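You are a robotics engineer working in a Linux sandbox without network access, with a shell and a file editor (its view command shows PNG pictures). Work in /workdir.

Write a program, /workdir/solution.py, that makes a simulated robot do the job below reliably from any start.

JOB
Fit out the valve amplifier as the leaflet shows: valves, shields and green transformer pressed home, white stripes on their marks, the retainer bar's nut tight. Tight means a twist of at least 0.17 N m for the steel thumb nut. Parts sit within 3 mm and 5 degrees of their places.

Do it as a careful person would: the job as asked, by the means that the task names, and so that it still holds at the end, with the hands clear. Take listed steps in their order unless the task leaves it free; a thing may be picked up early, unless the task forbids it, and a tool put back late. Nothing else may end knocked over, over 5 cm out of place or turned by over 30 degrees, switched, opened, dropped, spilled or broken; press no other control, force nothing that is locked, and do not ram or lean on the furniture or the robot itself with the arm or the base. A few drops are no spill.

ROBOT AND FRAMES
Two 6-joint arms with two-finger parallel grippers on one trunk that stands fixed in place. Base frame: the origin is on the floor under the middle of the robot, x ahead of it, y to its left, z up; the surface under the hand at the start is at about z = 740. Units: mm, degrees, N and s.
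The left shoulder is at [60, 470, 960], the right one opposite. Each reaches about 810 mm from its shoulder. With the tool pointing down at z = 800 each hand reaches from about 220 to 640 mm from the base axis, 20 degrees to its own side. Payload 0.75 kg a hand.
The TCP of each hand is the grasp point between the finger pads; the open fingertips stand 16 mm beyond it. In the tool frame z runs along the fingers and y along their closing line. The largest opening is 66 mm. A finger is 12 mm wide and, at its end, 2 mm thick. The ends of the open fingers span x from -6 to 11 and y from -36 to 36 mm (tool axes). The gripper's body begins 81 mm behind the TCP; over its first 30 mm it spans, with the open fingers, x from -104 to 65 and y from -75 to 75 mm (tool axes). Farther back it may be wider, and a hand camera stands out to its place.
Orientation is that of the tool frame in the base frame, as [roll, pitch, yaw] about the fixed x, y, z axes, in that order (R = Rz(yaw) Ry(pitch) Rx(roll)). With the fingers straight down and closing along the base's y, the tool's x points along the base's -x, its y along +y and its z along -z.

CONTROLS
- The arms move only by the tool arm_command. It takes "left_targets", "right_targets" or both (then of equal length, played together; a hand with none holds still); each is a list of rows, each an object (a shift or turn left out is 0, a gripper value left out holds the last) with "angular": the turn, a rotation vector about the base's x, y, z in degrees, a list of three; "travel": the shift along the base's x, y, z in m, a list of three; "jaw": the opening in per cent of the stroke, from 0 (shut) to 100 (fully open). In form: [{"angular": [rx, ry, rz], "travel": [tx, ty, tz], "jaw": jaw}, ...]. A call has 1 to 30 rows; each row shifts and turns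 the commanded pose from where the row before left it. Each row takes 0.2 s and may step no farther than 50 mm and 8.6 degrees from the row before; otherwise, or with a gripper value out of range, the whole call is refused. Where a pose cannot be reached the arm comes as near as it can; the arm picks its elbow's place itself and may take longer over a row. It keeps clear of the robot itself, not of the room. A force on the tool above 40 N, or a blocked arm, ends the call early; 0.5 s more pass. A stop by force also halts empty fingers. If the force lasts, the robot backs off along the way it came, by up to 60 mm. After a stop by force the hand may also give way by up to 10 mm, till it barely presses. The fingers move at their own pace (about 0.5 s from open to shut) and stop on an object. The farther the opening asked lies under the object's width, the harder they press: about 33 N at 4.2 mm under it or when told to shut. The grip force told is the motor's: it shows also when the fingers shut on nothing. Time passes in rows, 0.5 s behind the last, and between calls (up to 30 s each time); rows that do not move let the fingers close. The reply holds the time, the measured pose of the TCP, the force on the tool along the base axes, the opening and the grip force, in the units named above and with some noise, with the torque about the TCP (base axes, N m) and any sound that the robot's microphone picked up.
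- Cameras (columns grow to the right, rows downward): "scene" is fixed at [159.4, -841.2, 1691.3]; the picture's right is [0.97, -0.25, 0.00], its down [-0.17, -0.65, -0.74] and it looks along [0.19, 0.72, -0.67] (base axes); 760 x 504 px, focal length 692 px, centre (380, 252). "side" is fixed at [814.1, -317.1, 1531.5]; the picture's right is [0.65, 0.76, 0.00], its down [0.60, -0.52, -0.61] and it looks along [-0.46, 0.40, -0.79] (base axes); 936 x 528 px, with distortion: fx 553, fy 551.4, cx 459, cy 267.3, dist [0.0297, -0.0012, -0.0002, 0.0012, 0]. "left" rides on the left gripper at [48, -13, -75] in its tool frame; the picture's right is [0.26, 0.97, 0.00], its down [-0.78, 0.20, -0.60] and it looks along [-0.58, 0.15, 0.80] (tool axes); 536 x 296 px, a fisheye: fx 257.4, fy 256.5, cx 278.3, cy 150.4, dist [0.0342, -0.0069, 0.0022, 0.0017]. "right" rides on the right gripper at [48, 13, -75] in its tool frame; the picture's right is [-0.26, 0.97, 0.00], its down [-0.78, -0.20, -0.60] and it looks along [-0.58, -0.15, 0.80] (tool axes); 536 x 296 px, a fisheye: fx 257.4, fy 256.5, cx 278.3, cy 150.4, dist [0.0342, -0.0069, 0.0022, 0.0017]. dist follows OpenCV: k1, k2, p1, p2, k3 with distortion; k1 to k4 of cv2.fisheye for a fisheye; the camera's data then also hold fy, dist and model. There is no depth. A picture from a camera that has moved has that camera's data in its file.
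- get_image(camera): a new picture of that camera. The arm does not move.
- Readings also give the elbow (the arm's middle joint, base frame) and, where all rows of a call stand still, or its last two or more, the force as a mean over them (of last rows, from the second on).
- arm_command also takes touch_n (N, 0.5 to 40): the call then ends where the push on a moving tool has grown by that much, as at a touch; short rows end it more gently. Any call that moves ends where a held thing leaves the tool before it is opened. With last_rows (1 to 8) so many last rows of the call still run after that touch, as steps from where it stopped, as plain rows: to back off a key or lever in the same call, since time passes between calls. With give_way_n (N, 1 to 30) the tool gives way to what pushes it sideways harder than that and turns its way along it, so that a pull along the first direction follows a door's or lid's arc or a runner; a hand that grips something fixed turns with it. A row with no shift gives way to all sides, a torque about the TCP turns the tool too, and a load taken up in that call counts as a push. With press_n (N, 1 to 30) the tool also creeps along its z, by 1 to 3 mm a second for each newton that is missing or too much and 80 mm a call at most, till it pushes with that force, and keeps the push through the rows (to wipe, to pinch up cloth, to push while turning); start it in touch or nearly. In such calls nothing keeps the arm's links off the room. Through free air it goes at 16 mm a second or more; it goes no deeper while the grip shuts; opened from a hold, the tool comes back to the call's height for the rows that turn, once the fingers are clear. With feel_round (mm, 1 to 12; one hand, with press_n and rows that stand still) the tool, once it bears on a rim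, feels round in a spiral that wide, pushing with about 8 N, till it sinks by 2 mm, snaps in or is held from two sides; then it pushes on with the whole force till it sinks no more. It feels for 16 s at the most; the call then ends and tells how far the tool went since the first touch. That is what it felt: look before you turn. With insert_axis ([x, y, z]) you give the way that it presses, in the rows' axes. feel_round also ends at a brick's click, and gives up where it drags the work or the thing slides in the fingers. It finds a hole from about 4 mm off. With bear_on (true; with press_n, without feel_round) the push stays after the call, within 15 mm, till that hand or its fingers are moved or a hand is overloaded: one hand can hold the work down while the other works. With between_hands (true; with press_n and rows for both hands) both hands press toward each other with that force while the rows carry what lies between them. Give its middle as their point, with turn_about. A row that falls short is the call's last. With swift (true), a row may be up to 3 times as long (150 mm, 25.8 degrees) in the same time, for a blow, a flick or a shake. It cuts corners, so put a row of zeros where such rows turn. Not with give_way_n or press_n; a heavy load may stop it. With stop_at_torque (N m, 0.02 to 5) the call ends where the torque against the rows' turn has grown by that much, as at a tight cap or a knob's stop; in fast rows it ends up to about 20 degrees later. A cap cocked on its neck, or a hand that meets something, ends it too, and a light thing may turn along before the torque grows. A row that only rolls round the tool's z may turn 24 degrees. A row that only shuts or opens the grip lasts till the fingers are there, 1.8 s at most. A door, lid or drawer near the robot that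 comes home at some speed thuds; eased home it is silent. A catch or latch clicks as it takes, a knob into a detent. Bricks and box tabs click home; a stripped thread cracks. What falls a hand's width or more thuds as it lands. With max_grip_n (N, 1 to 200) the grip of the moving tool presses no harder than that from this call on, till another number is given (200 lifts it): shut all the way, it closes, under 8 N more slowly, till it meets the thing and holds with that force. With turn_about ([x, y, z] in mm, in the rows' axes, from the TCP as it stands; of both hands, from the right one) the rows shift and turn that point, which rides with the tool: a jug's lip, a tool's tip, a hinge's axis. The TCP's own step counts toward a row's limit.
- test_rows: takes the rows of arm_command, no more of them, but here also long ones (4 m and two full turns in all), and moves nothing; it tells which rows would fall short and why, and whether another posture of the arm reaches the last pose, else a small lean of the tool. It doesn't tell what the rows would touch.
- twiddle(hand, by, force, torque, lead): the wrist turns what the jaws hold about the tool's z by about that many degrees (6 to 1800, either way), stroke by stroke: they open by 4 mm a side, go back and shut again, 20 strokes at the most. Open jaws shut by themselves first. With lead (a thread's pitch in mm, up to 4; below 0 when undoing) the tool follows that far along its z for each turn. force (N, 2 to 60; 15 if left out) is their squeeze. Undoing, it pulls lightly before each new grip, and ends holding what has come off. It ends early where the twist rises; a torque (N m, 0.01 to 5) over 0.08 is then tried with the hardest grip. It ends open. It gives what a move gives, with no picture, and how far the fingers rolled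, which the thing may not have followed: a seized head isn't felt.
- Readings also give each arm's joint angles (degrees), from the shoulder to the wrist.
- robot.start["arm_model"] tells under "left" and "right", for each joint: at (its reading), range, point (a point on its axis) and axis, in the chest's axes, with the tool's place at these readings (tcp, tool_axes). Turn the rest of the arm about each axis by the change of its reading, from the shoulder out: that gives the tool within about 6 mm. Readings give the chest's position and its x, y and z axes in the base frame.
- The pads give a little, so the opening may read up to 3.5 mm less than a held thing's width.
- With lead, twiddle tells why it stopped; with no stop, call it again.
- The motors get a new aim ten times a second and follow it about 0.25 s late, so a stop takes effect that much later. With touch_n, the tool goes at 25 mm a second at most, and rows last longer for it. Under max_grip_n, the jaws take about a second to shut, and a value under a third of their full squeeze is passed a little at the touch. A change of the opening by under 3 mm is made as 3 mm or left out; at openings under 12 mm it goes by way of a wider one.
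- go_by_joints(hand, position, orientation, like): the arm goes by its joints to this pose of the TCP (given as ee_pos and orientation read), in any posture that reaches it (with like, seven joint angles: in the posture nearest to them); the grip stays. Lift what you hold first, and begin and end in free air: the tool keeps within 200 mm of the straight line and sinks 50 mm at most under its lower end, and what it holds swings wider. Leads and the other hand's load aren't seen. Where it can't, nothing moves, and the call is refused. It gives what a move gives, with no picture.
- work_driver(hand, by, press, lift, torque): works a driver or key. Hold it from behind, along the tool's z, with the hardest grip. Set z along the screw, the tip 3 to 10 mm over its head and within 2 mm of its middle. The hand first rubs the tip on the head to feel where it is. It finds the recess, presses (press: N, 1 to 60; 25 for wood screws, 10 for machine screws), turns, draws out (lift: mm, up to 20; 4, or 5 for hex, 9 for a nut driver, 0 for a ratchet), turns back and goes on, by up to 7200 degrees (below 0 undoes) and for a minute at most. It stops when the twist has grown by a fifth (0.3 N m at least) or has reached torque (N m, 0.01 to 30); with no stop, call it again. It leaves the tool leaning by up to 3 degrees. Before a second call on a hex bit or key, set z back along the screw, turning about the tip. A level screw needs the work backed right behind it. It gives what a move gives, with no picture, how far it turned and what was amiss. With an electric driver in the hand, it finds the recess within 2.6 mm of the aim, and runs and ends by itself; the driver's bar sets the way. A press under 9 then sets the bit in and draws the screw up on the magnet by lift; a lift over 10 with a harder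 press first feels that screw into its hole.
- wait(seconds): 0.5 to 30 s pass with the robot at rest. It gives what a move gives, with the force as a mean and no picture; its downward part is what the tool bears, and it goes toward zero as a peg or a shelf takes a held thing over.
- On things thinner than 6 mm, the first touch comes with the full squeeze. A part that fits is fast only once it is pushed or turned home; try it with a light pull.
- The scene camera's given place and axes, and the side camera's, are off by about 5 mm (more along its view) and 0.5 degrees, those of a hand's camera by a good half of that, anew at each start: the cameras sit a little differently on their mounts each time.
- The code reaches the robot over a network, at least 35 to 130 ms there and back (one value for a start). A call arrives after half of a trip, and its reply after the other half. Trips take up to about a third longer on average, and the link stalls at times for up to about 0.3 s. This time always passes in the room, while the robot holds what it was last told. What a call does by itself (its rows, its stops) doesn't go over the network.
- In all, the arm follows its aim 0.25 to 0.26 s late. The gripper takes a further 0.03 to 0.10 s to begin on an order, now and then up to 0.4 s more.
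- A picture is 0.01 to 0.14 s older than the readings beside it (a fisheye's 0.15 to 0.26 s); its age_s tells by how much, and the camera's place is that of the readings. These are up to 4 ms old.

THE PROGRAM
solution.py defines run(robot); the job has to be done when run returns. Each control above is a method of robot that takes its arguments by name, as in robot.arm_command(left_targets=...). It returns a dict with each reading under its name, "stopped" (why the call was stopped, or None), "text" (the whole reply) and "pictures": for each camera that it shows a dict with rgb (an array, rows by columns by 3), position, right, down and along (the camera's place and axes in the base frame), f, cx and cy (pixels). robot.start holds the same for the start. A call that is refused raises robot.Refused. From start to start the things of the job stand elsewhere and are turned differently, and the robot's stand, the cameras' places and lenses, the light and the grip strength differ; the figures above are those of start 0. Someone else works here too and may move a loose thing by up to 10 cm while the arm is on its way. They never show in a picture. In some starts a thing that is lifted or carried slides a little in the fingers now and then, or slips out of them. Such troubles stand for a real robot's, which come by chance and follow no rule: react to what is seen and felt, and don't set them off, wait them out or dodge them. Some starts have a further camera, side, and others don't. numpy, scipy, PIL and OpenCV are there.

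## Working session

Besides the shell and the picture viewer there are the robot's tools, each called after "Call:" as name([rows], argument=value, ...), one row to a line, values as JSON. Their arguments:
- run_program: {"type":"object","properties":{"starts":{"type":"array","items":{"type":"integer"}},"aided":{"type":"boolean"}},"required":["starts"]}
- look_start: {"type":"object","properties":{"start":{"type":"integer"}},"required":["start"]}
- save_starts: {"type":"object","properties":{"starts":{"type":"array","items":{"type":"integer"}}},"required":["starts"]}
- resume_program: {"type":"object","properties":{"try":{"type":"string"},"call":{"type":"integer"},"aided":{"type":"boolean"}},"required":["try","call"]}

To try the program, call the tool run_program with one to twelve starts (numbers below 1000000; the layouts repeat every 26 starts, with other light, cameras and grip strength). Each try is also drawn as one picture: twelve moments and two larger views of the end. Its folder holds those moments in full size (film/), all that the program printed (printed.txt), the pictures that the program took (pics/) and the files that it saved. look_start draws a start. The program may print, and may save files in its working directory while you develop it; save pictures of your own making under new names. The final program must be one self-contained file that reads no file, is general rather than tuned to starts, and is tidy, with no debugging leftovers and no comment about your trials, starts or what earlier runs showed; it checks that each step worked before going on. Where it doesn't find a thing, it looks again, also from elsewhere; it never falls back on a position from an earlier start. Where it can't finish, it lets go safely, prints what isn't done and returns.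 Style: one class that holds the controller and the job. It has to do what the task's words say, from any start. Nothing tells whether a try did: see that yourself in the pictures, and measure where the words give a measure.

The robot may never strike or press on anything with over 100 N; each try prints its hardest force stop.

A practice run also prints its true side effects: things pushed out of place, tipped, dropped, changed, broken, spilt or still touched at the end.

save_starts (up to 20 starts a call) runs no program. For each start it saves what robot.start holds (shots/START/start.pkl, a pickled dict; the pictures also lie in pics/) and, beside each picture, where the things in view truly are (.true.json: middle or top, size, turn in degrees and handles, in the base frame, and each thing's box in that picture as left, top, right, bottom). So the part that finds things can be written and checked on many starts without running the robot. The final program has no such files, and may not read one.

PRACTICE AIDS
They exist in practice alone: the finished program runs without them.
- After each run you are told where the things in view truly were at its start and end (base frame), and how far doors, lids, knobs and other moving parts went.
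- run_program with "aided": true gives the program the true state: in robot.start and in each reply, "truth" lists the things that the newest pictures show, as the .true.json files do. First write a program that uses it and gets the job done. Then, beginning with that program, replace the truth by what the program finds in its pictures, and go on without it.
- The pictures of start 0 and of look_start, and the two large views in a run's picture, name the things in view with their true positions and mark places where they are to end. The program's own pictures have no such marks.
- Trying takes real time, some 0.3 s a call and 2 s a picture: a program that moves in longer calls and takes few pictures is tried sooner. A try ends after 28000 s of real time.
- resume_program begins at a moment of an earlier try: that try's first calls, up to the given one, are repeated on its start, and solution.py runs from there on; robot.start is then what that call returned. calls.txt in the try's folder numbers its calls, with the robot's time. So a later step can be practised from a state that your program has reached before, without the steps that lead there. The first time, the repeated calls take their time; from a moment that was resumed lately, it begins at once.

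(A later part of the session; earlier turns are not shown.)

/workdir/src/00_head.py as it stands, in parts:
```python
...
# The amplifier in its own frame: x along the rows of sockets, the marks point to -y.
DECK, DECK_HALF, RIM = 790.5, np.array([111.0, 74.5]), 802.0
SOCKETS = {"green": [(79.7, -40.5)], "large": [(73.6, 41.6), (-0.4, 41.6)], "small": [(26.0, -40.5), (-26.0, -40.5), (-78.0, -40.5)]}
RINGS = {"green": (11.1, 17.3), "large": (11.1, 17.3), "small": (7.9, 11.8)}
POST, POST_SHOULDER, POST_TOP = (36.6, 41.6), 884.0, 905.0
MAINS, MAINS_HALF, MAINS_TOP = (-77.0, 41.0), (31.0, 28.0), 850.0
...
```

```bash
cd /workdir; cat src/20_see.py src/30_amp.py
```

```text
    # ---------------------------------------------------------------- pictures

    def look(self, arm):
        return self.make_view(arm, self.robot.get_image(camera=arm.side)["pictures"][arm.side])

    def make_view(self, arm, picture):
        left, _, right = np.linalg.svd(np.array([picture[key] for key in ("right", "down", "along")], float).T)
        place, axes = self.forward(arm, arm.joints)[:2]
        rgb = cv2.GaussianBlur(picture["rgb"].astype(np.float32), (0, 0), 0.6)
        view = Record(arm=arm, joints=arm.joints.copy(), gap=arm.gap, rgb=rgb, layers={},
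                      mount=((np.array(picture["position"], float) - place) @ axes, axes.T @ left @ right),
                      focal=np.array([picture["f"], picture.get("fy", picture["f"])]),
                      centre=np.array([picture["cx"], picture["cy"]]) - 0.5, lens=np.array(picture["dist"], float))
        arm.mount = arm.mount or view.mount
        self.place_view(view)
        return view

    @staticmethod
    def mounted(arm, mount=None):
        """Place and axes of a hand's camera in its tool frame."""
        place, axes = mount or arm.mount
        return place + axes @ arm.error[9:12], axes @ twist(arm.error[12:15])

    def place_view(self, view):
        view.tool = self.tool_pose(view.arm, view.joints)
        place, axes = self.mounted(view.arm, view.mount)
        view.place, view.axes = view.tool[0] + view.tool[1] @ place, view.tool[1] @ axes

    @staticmethod
    def project(view, points, pose=None):
        place, axes = pose or (view.place, view.axes)
        seen = (points - place) @ axes
        off_axis = np.hypot(seen[..., 0], seen[..., 1]) + 1e-9
        angle = np.arctan2(off_axis, seen[..., 2])
        square, k = np.minimum(angle * angle, 2.0), view.lens
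        bent = angle * (1 + square * (k[0] + square * (k[1] + square * (k[2] + square * k[3]))))
        return seen[..., :2] * (bent / off_axis)[..., None] * view.focal + view.centre

    @staticmethod
    def rays(view, pixels):
        flat = (np.asarray(pixels, float) - view.centre) / view.focal
        angle = bent = np.linalg.norm(flat, axis=-1) + 1e-12
        for _ in range(6):
            square, k = angle * angle, view.lens
            angle = bent / (1 + square * (k[0] + square * (k[1] + square * (k[2] + square * k[3]))))
        return np.concatenate([flat * (np.sin(angle) / bent)[..., None], np.cos(angle)[..., None]], -1) @ view.axes.T

    def on_level(self, view, pixels, height):
        rays = self.rays(view, pixels)
        return view.place + rays * ((height - view.place[2]) / np.minimum(rays[..., 2:], -0.05))

    @staticmethod
    def sample(image, pixels):
        """Reads a picture between its pixels; outside of it all is zero."""
        flat = np.clip(pixels, -9.0, 9999.0).astype(np.float32).reshape(-1, 2)
        padded = np.concatenate([flat, np.zeros((-len(flat) % 512 or 512, 2), np.float32)]).reshape(-1, 512, 2)
        values = cv2.remap(image, padded, None, cv2.INTER_LINEAR).reshape((-1,) + image.shape[2:])
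        return values[:len(flat)].reshape(pixels.shape[:-1] + image.shape[2:])

    @staticmethod
    def finger_points(gap, sections=FINGER_SECTIONS):
        """Corners of both fingers' cross sections in the tool frame."""
        one = np.array([[x, gap / 2 + y, z] for z, x0, x1, y0, y1 in sections for x in (x0, x1) for y in (y0, y1)])
        return one, one * (1, -1, 1)

    def open_area(self, view):
        """One where the picture shows the room, zero on the fingers and outside of the lens."""
        mask = np.ones(view.rgb.shape[:2], np.uint8)
        for finger in self.finger_points(view.gap):
            corners = self.project(view, finger, self.mounted(view.arm, view.mount))
            for first in range(0, len(corners) - 4, 4):
                cv2.fillConvexPoly(mask, cv2.convexHull(np.rint(corners[first:first + 8]).astype(np.int32)), 0)
        rows, columns = np.indices(mask.shape)
        mask[np.hypot(columns - view.centre[0], rows - view.centre[1]) > 1.04 * view.focal[0]] = 0
        return cv2.erode(mask, np.ones((5, 5), np.uint8), borderValue=0).astype(np.float32)

    def layer(self, view, name):
        """A picture's colour measures, with the table's grey taken as white of brightness one."""
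        if name not in view.layers:
            if name == "open":
                value = self.open_area(view)
            elif name == "colour":
                value = view.rgb / self.table_colour(view)
            else:
                red, green, blue = cv2.split(self.layer(view, "colour"))
                total = red + green + blue + 0.15
                value = {"light": lambda: total / 3.15,
                         "white": lambda: np.minimum(np.minimum(red, green), blue),
                         "red": lambda: 3.0 * (red - green - 1.5 * np.maximum(green - blue, 0.0)) / total,
                         "green": lambda: 3.0 * (green - red - np.maximum(blue - 0.8 * green, 0.0)) / total,
                         "warm": lambda: 3.0 * (red - blue) / total}[name]()
            view.layers[name] = value
        return view.layers[name]

    def table_colour(self, view):
        """The commonest greyish colour among the pixels that look at the bench."""
        rows, columns = np.mgrid[0:view.rgb.shape[0]:4, 0:view.rgb.shape[1]:4]
        spots = self.on_level(view, np.stack([columns, rows], -1), TABLE)
        colours = view.rgb[::4, ::4]
        usable = (self.layer(view, "open")[::4, ::4] > 0) & (np.ptp(colours, axis=2) < 0.36 * colours.max(2)) & (colours.max(2) > 50)
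        bench = usable & (spots[..., 0] > 245) & (spots[..., 0] < 650) & (np.abs(spots[..., 1] - self.middle) < 215)
        if bench.sum() < 300:
            return view.arm.grey
        colours = colours[bench]
        logs = np.log(colours)
        tint = np.column_stack([logs[:, 1] / 0.2, (logs[:, 0] - logs[:, 2]) / 0.05, (logs[:, 0] - logs[:, 1]) / 0.04])
        seeds = tint[::len(tint) // 60]
        alike = np.linalg.norm(tint - seeds[:, None], axis=2) < 1.2
        view.arm.grey = np.median(colours[alike[alike.sum(1).argmax()]], axis=0)
        return view.arm.grey

    def find_edges(self, image, pixels, normals, reach, least):
        """Along each normal, where the picture falls most steeply; and whether it does so clearly."""
        steps = np.arange(-reach - 1.0, reach + 1.01, 0.5)
        profile = self.sample(image, pixels[:, None] + steps[:, None] * normals[:, None])
        fall = profile[:, :-2] - profile[:, 2:]
        steps = steps[1:-1]
        best = np.clip(np.argmax(fall * np.exp(-0.4 * (steps / reach) ** 2), axis=1), 1, len(steps) - 2)
        before, peak, after = (fall[np.arange(len(best)), best + shift] for shift in (-1, 0, 1))
        fine = np.clip(0.5 * (before - after) / np.minimum(before - 2 * peak + after, -1e-6), -1, 1)
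        return pixels + normals * (steps[best] + 0.5 * fine)[:, None], (peak > least) & (peak >= 0.93 * np.maximum(before, after))

    def trace(self, view, points, outward, name, least, reach, pose=None, masked=True):
        """Finds the edges that belong to outline points, on which a layer falls in the outward direction."""
        along, across = outward
        pixels = self.project(view, points, pose)
        tangents = unit(self.project(view, points + 0.1 * along, pose) - pixels)
        normals = tangents[:, ::-1] * (1, -1)
        normals *= np.sign(np.sum(normals * (self.project(view, points + 0.1 * across, pose) - pixels), axis=1))[:, None]
        image = self.layer(view, name.lstrip("-"))
        found, clear = self.find_edges(-image if name[0] == "-" else image, pixels, normals, reach, least)
        usable = self.layer(view, "open") if masked else np.ones_like(image)
        shown = self.sample(usable, pixels) > 0.99
        return found, normals, clear & shown & (self.sample(usable, found + normals) > 0.99), shown

    @staticmethod
    def adjust(misfit, start, mean, spread, noise, rounds=3):
        """Robust least squares with a prior; gives the values, the data's information and the misfits."""
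        values = np.array(start, float)
        for _ in range(rounds):
            misses = misfit(values)
            slopes = np.column_stack([(misfit(values + step) - misses) / 0.01 for step in 0.01 * np.eye(len(values))])
            change = np.zeros(len(values))
            for _ in range(4):
                weights = 1.0 / (noise ** 2 + (misses + slopes @ change) ** 2 / 2.0)
                information = slopes.T @ (slopes * weights[:, None])
                change = np.linalg.solve(information + np.diag(spread ** -2.0), (mean - values) / spread ** 2 - slopes.T @ (weights * misses))
            values = values + change
        return values, information, misfit(values)

    # ---------------------------------------------------------------- the amplifier and the calibration

    def on_amp(self, x, y, z, amp=None):
        place, axes = amp or self.amp
        return place + axes @ (x, y, z - DECK)

    def amp_solids(self, amp=None):
        """Rows of x, y, yaw, half length, half width, corner radius and top."""
        yaw = bearing((amp or self.amp)[1][:, 0])
        shapes = [((0, 0), *DECK_HALF, 0, DECK), (MAINS, *MAINS_HALF, 0, MAINS_TOP), (POST, 0, 0, 5.0, POST_SHOULDER), (POST, 0, 0, 3.0, POST_TOP)]
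        shapes += [(spot, 0, 0, RINGS[kind][1], RIM) for kind, spots in SOCKETS.items() for spot in spots]
        return np.array([[*self.on_amp(*spot, DECK, amp)[:2], yaw, *rest] for spot, *rest in shapes])

    @staticmethod
    def distance(points, solids):
        """From each point to the nearest of the solids, which all stand on the bench."""
        nearest = np.full(points.shape[:-1], 99.0)
        for x, y, yaw, half_x, half_y, radius, top in solids:
            dx, dy, above = points[..., 0] - x, points[..., 1] - y, points[..., 2] - top
            if half_x or half_y:
                cos, sin = compass(yaw)[:2]
                dx, dy = np.abs(dx * cos + dy * sin) - half_x, np.abs(dy * cos - dx * sin) - half_y
                aside = np.hypot(np.maximum(dx, 0), np.maximum(dy, 0)) + np.minimum(np.maximum(dx, dy), 0) - radius
            else:
                aside = np.sqrt(dx * dx + dy * dy) - radius
            outside = np.sqrt(np.maximum(aside, 0) ** 2 + np.maximum(above, 0) ** 2)
            nearest = np.minimum(nearest, outside + np.minimum(np.maximum(aside, above), 0))
        return nearest

    def in_sight(self, eye, points, solids, margin=0.5):
        way = unit(eye - points)
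        steps = np.arange(7.0, 170.0, 4.0)
        return self.distance(points[..., None, :] + way[..., None, :] * steps[:, None], solids).min(-1) > margin

    @staticmethod
    def segment(start, end, count, across):
        start, end = np.array(start, float), np.array(end, float)
        points = start + np.linspace(0.12, 0.88, count)[:, None] * (end - start)
        return points, np.tile(unit(end - start), (count, 1)), np.tile(np.array(across, float), (count, 1))

    @staticmethod
    def circle(centre, radius, count, outward=1.0):
        angles = np.arange(count) * 360.0 / count
        return np.array(centre, float) + radius * compass(angles), compass(angles + 90.0), outward * compass(angles)

    def amp_outline(self, eye):
        """Edges of the amplifier about the middle of its deck: points, along, outward, layer, least fall."""
        edges = []
        for kind, spots in SOCKETS.items():
            for x, y in spots:
                inner, outer = RINGS[kind]
                edges.append((*self.circle((x, y, RIM - DECK), outer, 20), "white", 0.1))
                edges.append((*self.circle((x, y, RIM - DECK), inner, 14, -1.0), "white", 0.1))
                for side in (-1, 1) if kind != "small" else ():
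                    edges.append((*self.segment((x + 2.5 * side, y - 25, 0.3), (x + 2.5 * side, y - 35, 0.3), 4, (side, 0, 0)), "white", 0.1))
        for out in ((1, 0, 0), (-1, 0, 0), (0, 1, 0), (0, -1, 0)):
            middle, half = np.append(DECK_HALF, 0) * out, np.append(DECK_HALF, 0) * (1 - np.abs(out))
            facing = (eye - middle) @ out
            if facing < 0:
                edges.append((*self.segment(middle - 1.2 * half, middle + 1.2 * half, int(half.sum() / 3), out), "red", 0.08))
            elif facing > 25:
                edges.append((*self.segment(middle - 1.2 * half, middle + 1.2 * half, int(half.sum() / 3), out), "light", 0.02))
        return edges

    def sight_amp(self, view, amp, spread, reaches, others=()):
        """Fits the amplifier's pose to one picture, starting from a guess."""
        def posed(values):
            return amp[0] + values[:3], twist(values[3:]) @ amp[1]

        values, information, share, count = np.zeros(6), np.zeros((6, 6)), 0.0, 0
        solids = np.vstack([self.amp_solids(amp)[1:], *others])
        edges = self.amp_outline((view.place - amp[0]) @ amp[1])
        free = self.in_sight(view.place, amp[0] + np.vstack([edge[0] for edge in edges]) @ amp[1].T, solids, 1.0)
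        for reach in reaches:
            place, axes = posed(values)
            traces = [self.trace(view, place + points @ axes.T, (along @ axes.T, across @ axes.T), name, least, reach)
                      for points, along, across, name, least in edges]
            found, normals, clear, shown = (np.concatenate(column) for column in zip(*traces))
            use = clear & free
            if use.sum() < 20:
                return Record(view=view, amp=amp, information=information * 0, share=0.0, count=0, expected=np.sum(shown & free))
            points, found, normals = np.vstack([edge[0] for edge in edges])[use], found[use], normals[use]

            def misfit(values):
                place, axes = posed(values)
                return np.sum((self.project(view, place + points @ axes.T) - found) * normals, axis=1)

            values, information, misses = self.adjust(misfit, values, np.zeros(6), np.repeat(spread, 3), 0.25 * reach, 2)
            count = np.sum(np.abs(misses) < 1.0)
            share = count / np.sum(shown & free)
        return Record(view=view, amp=posed(values), information=information, share=share, count=count, expected=np.sum(shown & free))

    def level_map(self, view, name, height, xs, ys):
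        """A layer as it would lie on a level, rows along x and columns along y, and where it is seen."""
        spots = np.stack([*np.meshgrid(xs, ys, indexing="ij"), np.full((len(xs), len(ys)), height)], -1)
        pixels = self.project(view, spots)
        return self.sample(self.layer(view, name), pixels), self.sample(self.layer(view, "open"), pixels)

    def search_amp(self, views):
        """The best match of the amplifier's plan anywhere on the bench."""
        xs, ys, near = np.arange(200.0, 800.0, 3.0), np.arange(-450.0, 450.0, 3.0), np.arange(-150.0, 151.0, 3.0)
        maps = np.zeros((len(xs), len(ys), 3), np.float32)
        for view in views:
            for index, (name, height, level, gain) in enumerate((("red", DECK, 0.3, 5.0), ("white", RIM, 1.1, 4.0), ("light", DECK + 20, 0.45, 6.0))):
                values, seen = self.level_map(view, name, height, xs, ys)
                maps[..., index] += np.clip((values - level) * gain, -1, 1) * seen
        best = (-np.inf, None)
        for yaw in np.arange(0.0, 360.0, 4.0):
            local = np.stack(np.meshgrid(near, near, indexing="ij"), -1) @ spin(2, yaw)[:2, :2]
            beyond = np.max(np.abs(local) - DECK_HALF, axis=-1)
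            mains = np.max(np.abs(local - MAINS) - MAINS_HALF, axis=-1) < 0
            plan = np.zeros(local.shape[:2] + (3,), np.float32)
            plan[..., 0] = (beyond < 0) * ~mains - 1.5 * ((beyond > 0) & (beyond < 15))
            plan[..., 2] = -1.0 * mains
            for kind, spots in SOCKETS.items():
                for spot in spots:
                    off = np.linalg.norm(local - spot, axis=-1) - RINGS[kind][1]
                    plan[off < 0, 0] = -1.0
                    plan[(off < 0) & (off > -6), 1] = 2.0
            _, score, _, (column, row) = cv2.minMaxLoc(cv2.matchTemplate(maps, plan, cv2.TM_CCORR))
            if score > best[0]:
                best = (score, (np.array([xs[row] + 150.0, ys[column] + 150.0, DECK]), spin(2, yaw)))
        return best[1]

    def sight_fingers(self, view):
        """Information on how the camera sits on the hand, from the outline of the open fingertips."""
        edges = []
        for side in (1, -1):
            corners = (FINGER_OUTLINE + (0, view.gap / 2, 0)) * (1, side, 1)
            edges += [self.segment(corners[0], corners[1], 10, (1, 0, 0)), self.segment(corners[2], corners[3], 6, (0, -side, 1)),
                      self.segment(corners[3], corners[4], 10, (-1, -side, 0))]
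        points, along, across = (np.vstack(column) for column in zip(*edges))
        place, axes = view.mount

        def posed(values):
            return place + axes @ values[:3], axes @ twist(values[3:])

        shifts = np.stack(np.meshgrid(np.arange(-7.0, 8), np.arange(-7.0, 8), np.arange(-12.0, 13, 2)), -1).reshape(-1, 3)
        normals = unit(self.project(view, points + across, view.mount) - self.project(view, points, view.mount))
        pixels = self.project(view, points - (shifts @ axes.T)[:, None], view.mount)
        light = np.log(self.layer(view, "light") + 0.1)
        contrast = np.clip(self.sample(light, pixels + 2 * normals) - self.sample(light, pixels - 2 * normals), -0.5, 0.8)
        values = np.append(shifts[contrast.sum(1).argmax()], np.zeros(3))
        for reach in (4, 2):
            found, normals, clear, _ = self.trace(view, points, (along, across), "-light", 0.05, reach, posed(values), False)
            values, information, misses = self.adjust(lambda values: np.sum((self.project(view, points, posed(values)) - found) * normals, axis=1) * clear,
                                                      values, np.zeros(6), np.array([2, 2, 4, 0.25, 0.25, 0.25]), 0.3)
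        if np.sum(clear & (np.abs(misses) < 0.6)) >= 32:
            view.arm.tips.append((values, information))
            view.arm.error[9:] = values if len(view.arm.tips) == 1 else view.arm.error[9:]
            view.layers.pop("open")
            self.place_view(view)

    @staticmethod
    def whitener(information, floor):
        """Matrix that turns a misfit into standard deviations, for data that also have this floor of noise."""
        return np.linalg.inv(np.linalg.cholesky(np.linalg.inv(information + 1e-6 * np.eye(6)) + np.diag(np.square(floor))))

    def add_sighting(self, sighting):
        view = sighting.view
        sighting.relative = ((sighting.amp[0] - view.place) @ view.axes, view.axes.T @ sighting.amp[1])
        sighting.weight = self.whitener(sighting.information, np.repeat([0.5, 0.12], 3))
        self.sightings.append(sighting)

    def calibrate(self):
        """Solves for the errors of both arms and the amplifier's pose from all sightings."""
        arms = list(self.arms.values())
        tips = [(arm, values, self.whitener(information, np.repeat([0.3, 0.1], 3))) for arm in arms for values, information in arm.tips]

        def misfit(values):
            arms[0].error, arms[1].error = values[:15].copy(), values[15:30].copy()
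            self.amp = (np.append(values[30:32], DECK), spin(2, values[32]))
            misses = [weight @ (arm.error[9:] - seen) for arm, seen, weight in tips]
            for sighting in self.sightings:
                view = sighting.view
                self.place_view(view)
                place, axes = view.place + view.axes @ sighting.relative[0], view.axes @ sighting.relative[1]
                misses.append(sighting.weight @ np.append(place - self.amp[0], np.degrees(cv2.Rodrigues(axes @ self.amp[1].T)[0])))
            return np.concatenate(misses)

        start = np.concatenate([arms[0].error, arms[1].error, self.amp[0][:2], [bearing(self.amp[1][:, 0])]])
        spread = np.concatenate([[0.8, 0.8, 0.8, 3, 3, 3, 1.5, 1.5, 1.5, 2, 2, 4, 0.25, 0.25, 0.25]] * 2 + [[100, 100, 30]])
        return self.adjust(misfit, start, np.append(np.zeros(30), start[30:]), spread, 1.0, 2)[2]
```

```bash
cd /workdir; cat dev/lib.py dev/build.py dev/t_amp.py dev/mont.py; cat dev/survey.txt | head -60
```

```text
import sys,os,pickle,time,json,glob
sys.path.insert(0,os.path.dirname(os.path.abspath(__file__)))
import build
open('/tmp/core_%d.py'%os.getpid(),'w').write(build.core())
exec(compile(build.core(),'/tmp/core_%d.py'%os.getpid(),'exec'))
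from mont import mont
np.set_printoptions(precision=2, suppress=True, linewidth=170)
class Fake:
    def __init__(s,start): s.start=start
def things(s):
    th={}
    for f in glob.glob(f'/workdir/shots/{s%26}/pics/*.true.json'):
        for t in json.load(open(f))['things']: th[(t['name'],tuple(t['centre']))]=t
    return list(th.values())
def draw(view,pts,col=(0,255,255),im=None,k=3):
    if im is None: im=cv2.resize(np.clip(view.rgb,0,255).astype(np.uint8),None,fx=k,fy=k,interpolation=cv2.INTER_CUBIC)
    for p in np.reshape(pts,(-1,2)):
        if np.all(np.abs(p)<5000): cv2.circle(im,tuple(np.rint((p+.5)*k-.5).astype(int).tolist()),1,col,-1)
    return im
import glob,sys,os
root=os.path.dirname(os.path.abspath(__file__))+'/..'
def core(): return ''.join(open(f).read() for f in sorted(glob.glob(root+'/src/[0-8]*.py')))
if __name__=='__main__':
    tail=open(sys.argv[1]).read() if len(sys.argv)>1 else open(root+'/src/99_run.py').read()
    open(root+'/solution.py','w').write(core().rstrip()+'\n\n\n'+tail)
    compile(open(root+'/solution.py').read(),'solution.py','exec')
from lib import *
L=pickle.load(open('runs/005_start0/log.pkl','rb')); F=Fitter(Fake(L[0][2])); V=[]
for n,k,o in L:
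    if 'right_ee_pos' in o: F.take_readings(o)
    if n=='get_image' and k['camera']!='side' and F.reply['t']>24: V.append(F.make_view(F.arms[k['camera']],o['pictures'][k['camera']]))
for v in V:
    t=time.time()
    if len(v.arm.tips)<3: F.sight_fingers(v)
    a=F.search_amp([v]); t1=time.time(); s=F.sight_amp(v,a,(10,3),(6,3,2,1.5)); print(v.arm.side,a[0],bearing(a[1][:,0]).round(),s.amp[0],untwist(s.amp[1]),round(s.share,2),s.count,round(t1-t,2),round(time.time()-t1,2))
    if s.share>.6: F.add_sighting(s); F.amp=s.amp
t=time.time(); F.calibrate(); r=F.calibrate(); print(time.time()-t,r.std(),r[-6*len(F.sightings):].reshape(-1,6).std(0)); print(F.amp[0],bearing(F.amp[1][:,0]))
for a in F.arms.values(): print(a.error,[t[0] for t in a.tips])
R=[]
for v in V:
    F.place_view(v); s=F.sight_amp(v,F.amp,(2,.4),(3,2,1.5)); R.append(np.r_[s.amp[0]-F.amp[0],untwist(s.amp[1]@F.amp[1].T)])
    p,A=s.amp; v.res=[]
    for P,al,ac,name,least in F.amp_outline((v.place-p)@A):
        W=p+P@A.T; f,n,ok,_=F.trace(v,W,(al@A.T,ac@A.T),name,least,2.5); ok&=F.in_sight(v.place,W,F.amp_solids()[1:])
        d=((F.on_level(v,f,W[0,2])-W)*(ac@A.T)).sum(1)
        key=(name,)+tuple(np.round(P.mean(0)))+(len(P),)
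        globals().setdefault('D',{}).setdefault(key,[]).extend(np.c_[d,ac[:,:2]][ok])
print(np.std(R,0))
for k,d in D.items():
    d=np.array(d); print(k[0],np.array(k[1:]),len(d),np.median(d[:,0]).round(2),d[:,0].std().round(2),np.linalg.lstsq(np.c_[d[:,1:],np.ones(len(d))],d[:,0],rcond=None)[0][:2] if k[-1] in(14,20) else '')
import sys
from PIL import Image, ImageDraw
def mont(files,out,cols,scale=1.0,labels=None):
    ims=[Image.open(f).convert('RGB') if isinstance(f,str) else Image.fromarray(f) for f in files]
    w=int(max(i.width for i in ims)*scale);h=int(max(i.height for i in ims)*scale)
    rows=(len(ims)+cols-1)//cols
    M=Image.new('RGB',(w*cols,h*rows))
    for k,i in enumerate(ims):
        i=i.resize((int(i.width*scale),int(i.height*scale)),Image.LANCZOS)
        ImageDraw.Draw(i).text((3,3),str(labels[k]) if labels else str(k),fill=(255,255,0))
        M.paste(i,((k%cols)*w,(k//cols)*h))
    M.save(out)
if __name__=='__main__':
    mont(sys.argv[4:],sys.argv[1],int(sys.argv[2]),float(sys.argv[3]),[f.split('/')[-1] for f in sys.argv[4:]])
== start 0 {'scene': (504, 760, 692), 'right': (296, 536, 257), 'left': (296, 536, 257), 'side': (528, 936, 553)} [ 159.4 -841.2 1691.3] [326.7, 137.1, 1043.1] [307.3, -176.8, 1070.8]
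    green transformer [393.0, -161.0, 781.0] [33.0, 33.0, 61.0] -65.0 0 [751.0, 812.0] 
    large valve [610.0, -66.0, 787.0] [33.0, 33.0, 95.0] -35.0 0 [740.0, 835.0] 
    large valve [622.0, -154.0, 787.0] [33.0, 33.0, 95.0] 85.0 0 [740.0, 835.0] 
    retainer bar [317.0, -125.0, 756.0] [112.0, 34.0, 8.0] -80.0 0 [752.0, 760.0] 
    small valve [271.0, -24.0, 768.0] [21.0, 21.0, 56.0] -52.0 0 [740.0, 796.0] 
    small valve [561.0, -206.0, 768.0] [21.0, 21.0, 56.0] 65.0 0 [740.0, 796.0] 
    small valve [604.0, -13.0, 768.0] [21.0, 21.0, 56.0] -164.0 0 [740.0, 796.0] 
    steel thumb nut [263.0, 230.0, 747.0] [24.0, 24.0, 14.0] -92.0 0 [740.0, 754.0] 
    valve amplifier [461.0, 57.0, 822.0] [224.0, 150.0, 165.0] -93.0 0 [740.0, 905.0] 
    valve shield [309.0, 85.0, 773.0] [28.0, 28.0, 66.0] 87.0 0 [740.0, 806.0] 
    valve shield [326.0, 140.0, 773.0] [28.0, 28.0, 66.0] -177.0 0 [740.0, 806.0] 
    valve shield [342.0, 202.0, 773.0] [28.0, 28.0, 66.0] 31.0 0 [740.0, 806.0] 
    wooden rest [317.0, -125.0, 746.0] [48.0, 39.0, 12.0] 10.0 0 [740.0, 752.0] 
== start 1 {'scene': (504, 760, 650), 'right': (296, 536, 257), 'left': (296, 536, 257), 'side': (528, 936, 709)} [ 217.7 -652.5 1369.8] [418.5, 243.2, 1004.2] [282.4, -66.4, 1060.1]
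    green transformer [614.0, -61.0, 770.0] [33.0, 33.0, 61.0] 165.0 0 [740.0, 801.0] 
    large valve [468.0, -111.0, 798.0] [33.0, 33.0, 95.0] -125.0 0 [751.0, 846.0] 
    large valve [543.0, -111.0, 798.0] [33.0, 33.0, 95.0] -40.0 0 [751.0, 846.0] 
    retainer bar [312.0, -110.0, 756.0] [112.0, 34.0, 8.0] -100.0 0 [752.0, 760.0] 
    small valve [356.0, 67.0, 768.0] [21.0, 21.0, 56.0] 139.0 0 [740.0, 796.0] 
    small valve [377.0, -154.0, 768.0] [21.0, 21.0, 56.0] 110.0 0 [740.0, 796.0] 
    small valve [555.0, 6.0, 751.0] [21.0, 21.0, 56.0] -25.0 90 [737.0, 765.0] 
    steel thumb nut [359.0, 255.0, 747.0] [24.0, 24.0, 14.0] -136.0 0 [740.0, 754.0] 
    valve amplifier [495.0, 150.0, 822.0] [224.0, 150.0, 165.0] 76.0 0 [740.0, 905.0] 
    valve shield [304.0, 124.0, 773.0] [28.0, 28.0, 66.0] -176.0 0 [740.0, 806.0] 
    valve shield [304.0, 202.0, 773.0] [28.0, 28.0, 66.0] -27.0 0 [740.0, 806.0] 
    valve shield [309.0, 38.0, 773.0] [28.0, 28.0, 66.0] -170.0 0 [740.0, 806.0] 
== start 2 {'scene': (504, 760, 513), 'right': (296, 536, 257), 'left': (296, 536, 257), 'side': (528, 936, 709)} [ 811.5  462.5 1556.1] [448.6, 345.3, 1041.2] [350.1, -52.1, 1028.0]
    green transformer [559.0, 168.0, 770.0] [33.0, 33.0, 61.0] 176.0 0 [740.0, 801.0] 
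    large valve [493.0, -62.0, 798.0] [33.0, 33.0, 95.0] -127.0 0 [751.0, 846.0] 
    large valve [568.0, -65.0, 798.0] [33.0, 33.0, 95.0] -42.0 0 [751.0, 846.0] 
    retainer bar [312.0, -29.0, 756.0] [112.0, 34.0, 8.0] -100.0 0 [752.0, 760.0] 
    small valve [267.0, -33.0, 768.0] [21.0, 21.0, 56.0] -159.0 0 [740.0, 796.0] 
    small valve [294.0, 184.0, 768.0] [21.0, 21.0, 56.0] -124.0 0 [740.0, 796.0] 
    small valve [376.0, -21.0, 768.0] [21.0, 21.0, 56.0] 171.0 0 [740.0, 796.0] 
    steel thumb nut [427.0, 303.0, 747.0] [24.0, 24.0, 14.0] -64.0 0 [740.0, 754.0] 
    valve amplifier [445.0, 156.0, 822.0] [224.0, 150.0, 165.0] -89.0 0 [740.0, 905.0] 
    valve shield [273.0, 99.0, 773.0] [28.0, 28.0, 66.0] 140.0 0 [740.0, 806.0] 
    valve shield [325.0, 134.0, 773.0] [28.0, 28.0, 66.0] -92.0 0 [740.0, 806.0] 
    valve shield [607.0, 78.0, 773.0] [28.0, 28.0, 66.0] 80.0 0 [740.0, 806.0] 
== start 3 {'scene': (504, 760, 692), 'right': (296, 536, 257), 'left': (296, 536, 257), 'side': (528, 936, 709)} [ 238.1  752.6 1364.1] [309.9, 171.3, 1065.1] [341.1, -94.7, 1024.0]
    green transformer [656.0, -10.0, 770.0] [33.0, 33.0, 61.0] -88.0 0 [740.0, 801.0] 
    large valve [310.0, 113.0, 787.0] [33.0, 33.0, 95.0] -59.0 0 [740.0, 835.0] 
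    large valve [341.0, -179.0, 787.0] [33.0, 33.0, 95.0] 89.0 0 [740.0, 835.0] 
    retainer bar [335.0, -82.0, 756.0] [112.0, 34.0, 8.0] -85.0 0 [752.0, 760.0] 
    small valve [640.0, 157.0, 782.0] [21.0, 21.0, 56.0] 90.0 0 [754.0, 810.0] 
    small valve [651.0, -103.0, 768.0] [21.0, 21.0, 56.0] 14.0 0 [740.0, 796.0] 
    small valve [678.0, -163.0, 768.0] [21.0, 21.0, 56.0] 33.0 0 [740.0, 796.0] 
    steel thumb nut [635.0, 158.0, 747.0] [24.0, 24.0, 14.0] 36.0 0 [740.0, 754.0] 
    valve amplifier [502.0, 114.0, 822.0] [224.0, 150.0, 165.0] -89.0 0 [740.0, 905.0] 
    valve rack [518.0, -81.0, 751.0] [110.0, 210.0, 22.0] -90.0 0 [740.0, 762.0] 
    valve shield [348.0, 191.0, 773.0] [28.0, 28.0, 66.0] 162.0 0 [740.0, 806.0] 
    valve shield [363.0, 247.0, 773.0] [28.0, 28.0, 66.0] 140.0 0 [740.0, 806.0] 
    valve shield [370.0, 15.0, 773.0] [28.0, 28.0, 66.0] 42.0 0 [740.0, 806.0] 
    wooden rest [335.0, -82.0, 746.0] [48.0, 39.0, 12.0] 5.0 0 [740.0, 752.0] 
== start 4 {'scene': (504, 760, 684), 'right': (296, 536, 257), 'left': (296, 536, 257), 'side': (528, 936, 641)} [ 131.1 -657.9 1521.5] [333.8, 118.7, 1002.2] [262.5, -123.0, 1077.7]
    green transformer [390.0, -205.0, 781.0] [33.0, 33.0, 61.0] -69.0 0 [751.0, 812.0] 
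    large valve [577.0, -50.0, 787.0] [33.0, 33.0, 95.0] -12.0 0 [740.0, 835.0] 
    large valve [623.0, -200.0, 787.0] [33.0, 33.0, 95.0] -35.0 0 [740.0, 835.0] 
    retainer bar [311.0, -213.0, 756.0] [112.0, 34.0, 8.0] -95.0 0 [752.0, 760.0] 
```

View /workdir/start0/pics/000_side.png

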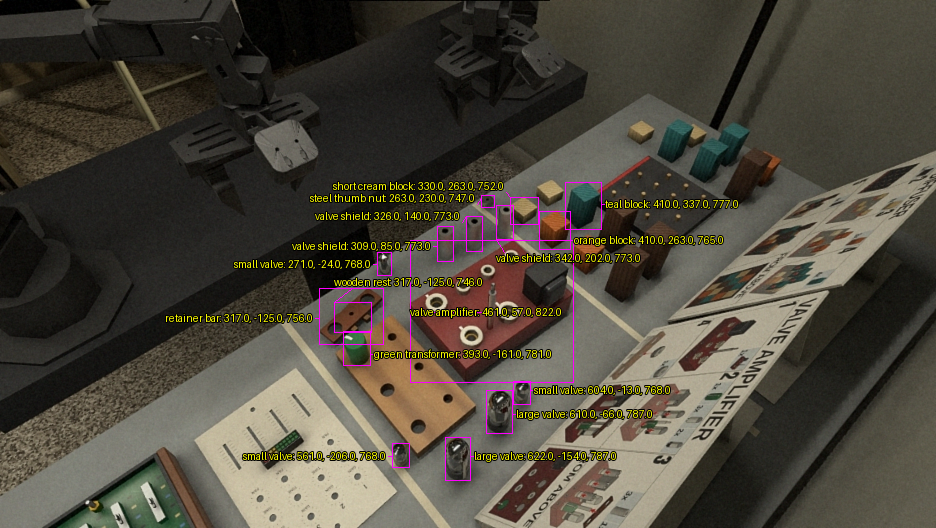

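View /workdir/start0/pics/000_scene.png

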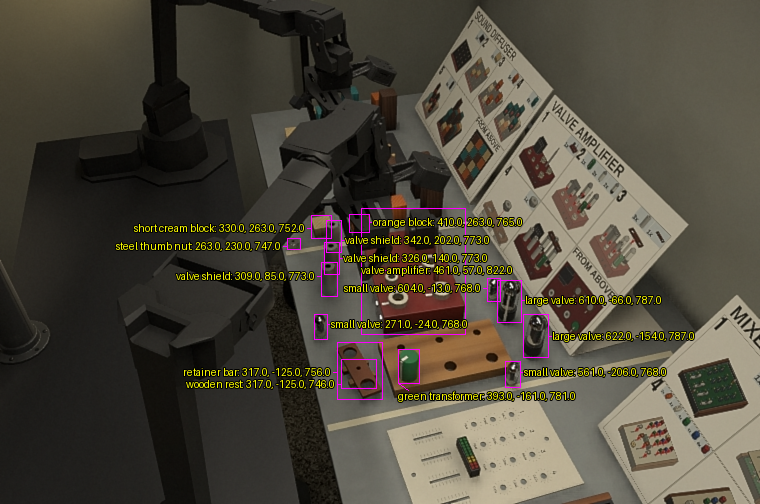

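```bash
cd /workdir; ls runs/005_start0 runs/005_start0/pics | head -70; cat dev/base.py dev/ortho.py dev/plot.py; cat start0/pics/000_side.true.json 2>/dev/null | head -50
```

```text
runs/005_start0:
calls.txt
film
film.png
log.pkl
pics
printed.txt
solution.py

runs/005_start0/pics:
000_left.json
000_left.png
000_right.json
000_right.png
000_scene.json
000_scene.png
000_side.json
000_side.png
006_side.json
006_side.png
008_side.json
008_side.png
009_right.json
009_right.png
011_side.json
011_side.png
012_right.json
012_right.png
016_side.json
016_side.png
018_side.json
018_side.png
019_right.json
019_right.png
021_side.json
021_side.png
022_right.json
022_right.png
026_right.json
026_right.png
028_right.json
028_right.png
031_right.json
031_right.png
033_right.json
033_right.png
035_right.json
035_right.png
037_right.json
037_right.png
040_right.json
040_right.png
042_right.json
042_right.png
044_right.json
044_right.png
047_right.json
047_right.png
049_right.json
049_right.png
051_right.json
051_right.png
054_right.json
054_right.png
056_right.json
056_right.png
059_right.json
059_right.png
061_right.json
061_right.png
import pickle, time
import numpy as np
from scipy.spatial.transform import Rotation as Rot
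np.set_printoptions(precision=2, suppress=True, linewidth=160)
DOWN = np.diag([-1.0, 1.0, -1.0])
def Rz(a): return Rot.from_euler('z', a, degrees=True).as_matrix()
def Ry(a): return Rot.from_euler('y', a, degrees=True).as_matrix()
def Rx(a): return Rot.from_euler('x', a, degrees=True).as_matrix()
class X:
    def __init__(s, robot):
        s.r = robot; s.last = robot.start; s.log = [('start', {}, robot.start)]
    def call(s, name, **kw):
        t0 = time.time()
        o = getattr(s.r, name)(**kw)
        o['wall'] = time.time() - t0
        s.log.append((name, kw, o))
        if 'left_ee_pos' in o: s.last = o
        return o
    def pose(s, h):
        return np.array(s.last[h + '_ee_pos']), Rot.from_euler('xyz', s.last[h + '_orientation'], degrees=True).as_matrix()
    def rel(s, h, d=(0, 0, 0), w=(0, 0, 0), jaw=None, step=30, astep=7, hold=0, **kw):
        d = np.array(d, float); w = np.array(w, float)
        n = int(max(1, np.ceil(np.linalg.norm(d) / step), np.ceil(np.linalg.norm(w) / astep)))
        rows = [dict(travel=list(d / n / 1000), angular=list(w / n)) for _ in range(n)] + [dict() for _ in range(hold)]
        if jaw is not None: rows[0]['jaw'] = jaw
        while rows:
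            o = s.call('arm_command', **{h + '_targets': rows[:30]}, **kw); rows = rows[30:]
        return o
    def go(s, h, p, R=None, it=1, **kw):
        for i in range(it):
            p0, R0 = s.pose(h)
            w = Rot.from_matrix(R @ R0.T).as_rotvec(degrees=True) if R is not None else np.zeros(3)
            o = s.rel(h, np.array(p) - p0, w, **kw)
            p1, R1 = s.pose(h)
            print('go', h, np.array(p), 'err', p1 - p, Rot.from_matrix(R1 @ R.T).as_rotvec(degrees=True) if R is not None else '', 'F', o[h + '_force'], o['stopped'], 't', o['t'])
        return o
    def pic(s, c): return s.call('get_image', camera=c)
    def save(s): pickle.dump(s.log, open('log.pkl', 'wb'))
SH = {'left': np.array([60., 470, 960]), 'right': np.array([60., -470, 960])}
L1, L2, L3, BEND = 305.94, 300.0, 200.0, 11.31
def fk(h, q):
    """q: 6 joints (deg) without the dummy"""
    s = -1 if h == 'left' else 1
    R = Rz(s * q[0]) @ Ry(q[1]); p = SH[h] + R @ np.array([60., 0, 300]); e = p
    R = R @ Ry(q[2]); p = p + R @ np.array([0, 0, L2]); w = p
    R = R @ Rz(s * q[3]) @ Ry(q[4]) @ Rz(s * q[5])
    return p + R[:, 2] * L3, R, e, w
def q6(o, h): return np.delete(np.array(o[h + '_joint angles']), 2)
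def tool(psi, th): return Rz(psi) @ Ry(-th) @ DOWN
def ik(h, p, R):
    s = -1 if h == 'left' else 1
    w = p - R[:, 2] * L3 - SH[h]; d = np.linalg.norm(w)
    if d > L1 + L2: return None
    az = np.degrees(np.arctan2(w[1], w[0]))
    a = np.degrees(np.arccos((L1**2 + d*d - L2**2) / (2 * L1 * d)))
    b = 180 - np.degrees(np.arccos((L1**2 + L2**2 - d*d) / (2 * L1 * L2)))
    q2 = np.degrees(np.arctan2(np.hypot(w[0], w[1]), w[2])) - a - BEND; q4 = b + BEND
    e = Rot.from_matrix((Rz(az) @ Ry(q2 + q4)).T @ R).as_euler('ZYZ', degrees=True)
    return np.array([s * az, q2, q4, s * e[0], e[1], s * e[2]]), d
import sys; sys.path.insert(0,'dev')
from base import *
from cam import Cam
import cv2
from mont import mont
def slab(cams,O,U,Vv,ur,vr,res,grid=10,gamma=.8,red=np.median):
    uu,vv=np.meshgrid(np.arange(*ur,res),np.arange(vr[1],vr[0],-res)); P=O+uu[...,None]*U+vv[...,None]*Vv; ims=[]
    for c in cams:
        uv=c.proj(P).astype(np.float32); im=cv2.remap(c.rgb.astype(np.float32),uv[...,0],uv[...,1],cv2.INTER_CUBIC,borderValue=(np.nan,)*3)
        ims.append(im)
    im=np.nan_to_num(np.nanmedian(ims,0)) if len(ims)>1 else np.nan_to_num(ims[0])
    im=(255*np.clip(im/255,0,1)**gamma).astype(np.uint8).copy()
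    for g in range(int(np.ceil(ur[0]/grid))*grid,ur[1],grid):
        x=int(round((g-ur[0])/res)); cv2.line(im,(x,0),(x,8),(0,255,255),1); cv2.putText(im,str(g),(x-8,20),0,.3,(0,255,255))
        for g2 in range(int(np.ceil(vr[0]/grid))*grid,vr[1],grid): cv2.circle(im,(x,int(round((vr[1]-g2)/res))),1,(0,255,255),-1)
    for g in range(int(np.ceil(vr[0]/grid))*grid,vr[1],grid):
        y=int(round((vr[1]-g)/res)); cv2.line(im,(0,y),(8,y),(0,255,255),1); cv2.putText(im,str(g),(10,y+3),0,.3,(0,255,255))
    return im
def side(c,P,w,zr,res):
    d=P-c.p; U=np.array([d[1],-d[0],0]); U/=np.linalg.norm(U)
    return slab([c],np.array([P[0],P[1],0]),U,np.array([0,0,1.]),(-w,w),zr,res)
if __name__=='__main__':
    V,A,RA=pickle.load(open('dev/V2.pkl','rb')); cams=[v['c'] for v in V]
    a=slab(cams,A+[0,0,790],RA[:,0],RA[:,1],(-125,125),(-90,90),.25)
    b=[side(cams[i],A+RA@[36.7,34.7,0],25,(735,915),.25) for i in (0,1,4,8,12)]
    cv2.imwrite('dev/v1.png',np.vstack([a,np.hstack(b)])[...,::-1])
import numpy as np, cv2
def scat(series,w=420,h=300,title='',line=False):
    im=np.full((h,w,3),255,np.uint8); A=np.vstack([np.c_[s] for s in series]); lo,hi=A.min(0),A.max(0); hi=hi+1e-9
    cols=[(200,0,0),(0,130,0),(0,0,220),(0,150,150),(150,0,150),(0,0,0)]
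    f=lambda p:(int(40+(p[0]-lo[0])/(hi[0]-lo[0])*(w-50)),int(h-25-(p[1]-lo[1])/(hi[1]-lo[1])*(h-45)))
    for t in np.linspace(0,1,5):
        v=lo+t*(hi-lo); x,y=f(v); cv2.line(im,(x,20),(x,h-25),(225,)*3); cv2.line(im,(40,y),(w-10,y),(225,)*3)
        cv2.putText(im,'%.3g'%v[0],(x-15,h-8),0,.35,0); cv2.putText(im,'%.3g'%v[1],(0,y),0,.35,0)
    for s,c in zip(series,cols*5):
        P=[f(p) for p in np.c_[s]]
        for i,p in enumerate(P):
            cv2.circle(im,p,2,c,-1)
            if line and i: cv2.line(im,P[i-1],p,c)
    cv2.putText(im,title,(50,14),0,.45,0); return im
```

```bash
cd /workdir; python3 - <<'E'
import re
p='src/00_head.py'; s=open(p).read()
s=s.replace('np.array([111.0, 74.5])','np.array([111.0, 74.0])')
s=s.replace('{"green": [(79.7, -40.5)], "large": [(73.6, 41.6), (-0.4, 41.6)], "small": [(26.0, -40.5), (-26.0, -40.5), (-78.0, -40.5)]}','{"green": [(79.9, -41.1)], "large": [(73.8, 41.4), (-0.3, 41.4)], "small": [(26.0, -41.1), (-26.1, -41.1), (-78.2, -41.1)]}')
s=s.replace('{"green": (11.1, 17.3), "large": (11.1, 17.3), "small": (7.9, 11.8)}','{"green": (9.8, 17.6), "large": (9.8, 17.6), "small": (6.4, 11.7)}')
s=s.replace('(36.6, 41.6)','(36.75, 41.4)')
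open(p,'w').write(s)
E
python3 dev/t_amp.py | tail -42; python3 dev/mont.py /tmp/m.png 3 1.0 runs/005_start0/pics/0{26,31,35,42,47,56}_right.png
```

```text
left [464.   54.  790.5] -100.0 [466.33  50.93 784.78] [  4.62  -0.8  -98.26] 0.85 257 0.6 0.02
left [470.   54.  790.5] -100.0 [470.69  52.87 788.  ] [  3.13  -0.57 -98.08] 0.85 220 0.62 0.02
left [464.   63.  790.5] -100.0 [464.39  56.34 779.94] [  4.95  -0.55 -97.79] 0.84 200 0.62 0.02
left [473.   45.  790.5] -100.0 [466.96  44.87 794.5 ] [  4.56   0.06 -98.45] 0.93 252 0.61 0.02
left [467.   54.  790.5] -100.0 [468.04  52.78 784.1 ] [  3.06  -0.48 -97.69] 0.79 225 0.63 0.02
left [458.   63.  790.5] -100.0 [458.08  54.9  777.32] [  4.53  -1.16 -97.78] 0.84 219 0.6 0.02
left [473.   57.  790.5] -100.0 [471.27  55.5  785.84] [  3.48  -0.44 -97.57] 0.85 239 0.62 0.02
left [467.   66.  790.5] -100.0 [464.02  56.53 777.57] [  5.09  -1.4  -97.09] 0.85 206 0.6 0.02
left [470.   51.  790.5] -100.0 [470.02  51.05 789.64] [  3.34  -0.56 -98.38] 0.91 230 0.61 0.02
left [464.   57.  790.5] -100.0 [466.37  53.09 783.17] [  3.83  -0.43 -97.84] 0.83 231 0.62 0.02
left [467.   57.  790.5] -96.0 [469.92  54.76 784.86] [  3.51  -0.09 -97.42] 0.81 224 0.6 0.02
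left [467.   57.  790.5] -100.0 [469.11  53.79 782.5 ] [  3.56  -0.91 -97.61] 0.85 240 0.63 0.02
0.6905598640441895 1.2519533052002496 [0.92 0.56 1.11 1.9  1.95 0.73]
[458.09  53.43 790.5 ] -93.07563712623147
[-1.01  0.01 -0.43  2.96  1.08  3.55  0.02  1.1   0.6  -0.75 -0.17 -6.1  -0.21  0.03  0.02] [array([ 0.18,  0.32, -5.95, -0.03, -0.  ,  0.05]), array([-0.98, -0.19, -6.07, -0.05,  0.05,  0.06]), array([-1.19,  0.31, -5.89, -0.14,  0.03,  0.01])]
[ 0.    0.09  0.18 -1.69  1.72 -0.66 -0.22 -0.33 -1.04  0.75  1.22  1.48 -0.2   0.   -0.  ] [array([0.83, 1.61, 1.18, 0.28, 0.09, 0.01]), array([ 0.88,  1.5 ,  1.51, -0.1 , -0.18, -0.04]), array([ 0.36,  1.34,  1.58, -0.09, -0.06, -0.1 ])]
[0.49 0.36 0.66 0.28 0.3  0.13]
white [ 80. -41.  12.  20.] 519 -0.13 0.31 [0.02 0.03]
white [ 80. -41.  12.  14.] 372 -0.12 0.39 [ 0.03 -0.09]
white [ 77. -71.   0.   4.] 38 -0.03 0.56 
white [ 82. -71.   0.   4.] 35 -0.24 1.3 
white [74. 41. 12. 20.] 536 0.09 0.4 [ 0.06 -0.1 ]
white [74. 41. 12. 14.] 368 0.04 0.41 [ 0.07 -0.09]
white [71. 11.  0.  4.] 70 0.06 0.61 
white [76. 11.  0.  4.] 67 -0.01 0.39 
white [-0. 41. 12. 20.] 602 0.06 0.38 [-0.06 -0.12]
white [-0. 41. 12. 14.] 435 0.08 0.35 [-0.01 -0.06]
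white [-3. 11.  0.  4.] 71 -0.02 0.33 
white [ 2. 11.  0.  4.] 78 0.04 0.5 
white [ 26. -41.  12.  20.] 637 0.02 0.3 [-0.05 -0.01]
white [ 26. -41.  12.  14.] 448 0.06 0.31 [-0.07 -0.1 ]
white [-26. -41.  12.  20.] 590 0.03 0.35 [-0.03 -0.07]
white [-26. -41.  12.  14.] 415 0.04 0.39 [-0.  -0.1]
white [-78. -41.  12.  20.] 464 0.03 0.48 [-0.14 -0.15]
white [-78. -41.  12.  14.] 334 0.08 0.54 [-0.12 -0.17]
light [111.  -0.   0.  24.] 118 0.36 0.55 
red [-111.   -0.    0.   24.] 288 -0.04 1.19 
red [ 0. 74.  0. 37.] 675 0.08 0.98 
red [  0. -74.   0.  37.] 176 -0.39 0.48 
light [  0. -74.   0.  37.] 452 -0.77 0.48 
red [111.  -0.   0.  24.] 314 0.2 1.48 
light [-111.   -0.    0.   24.] 5 0.3 0.31 
```

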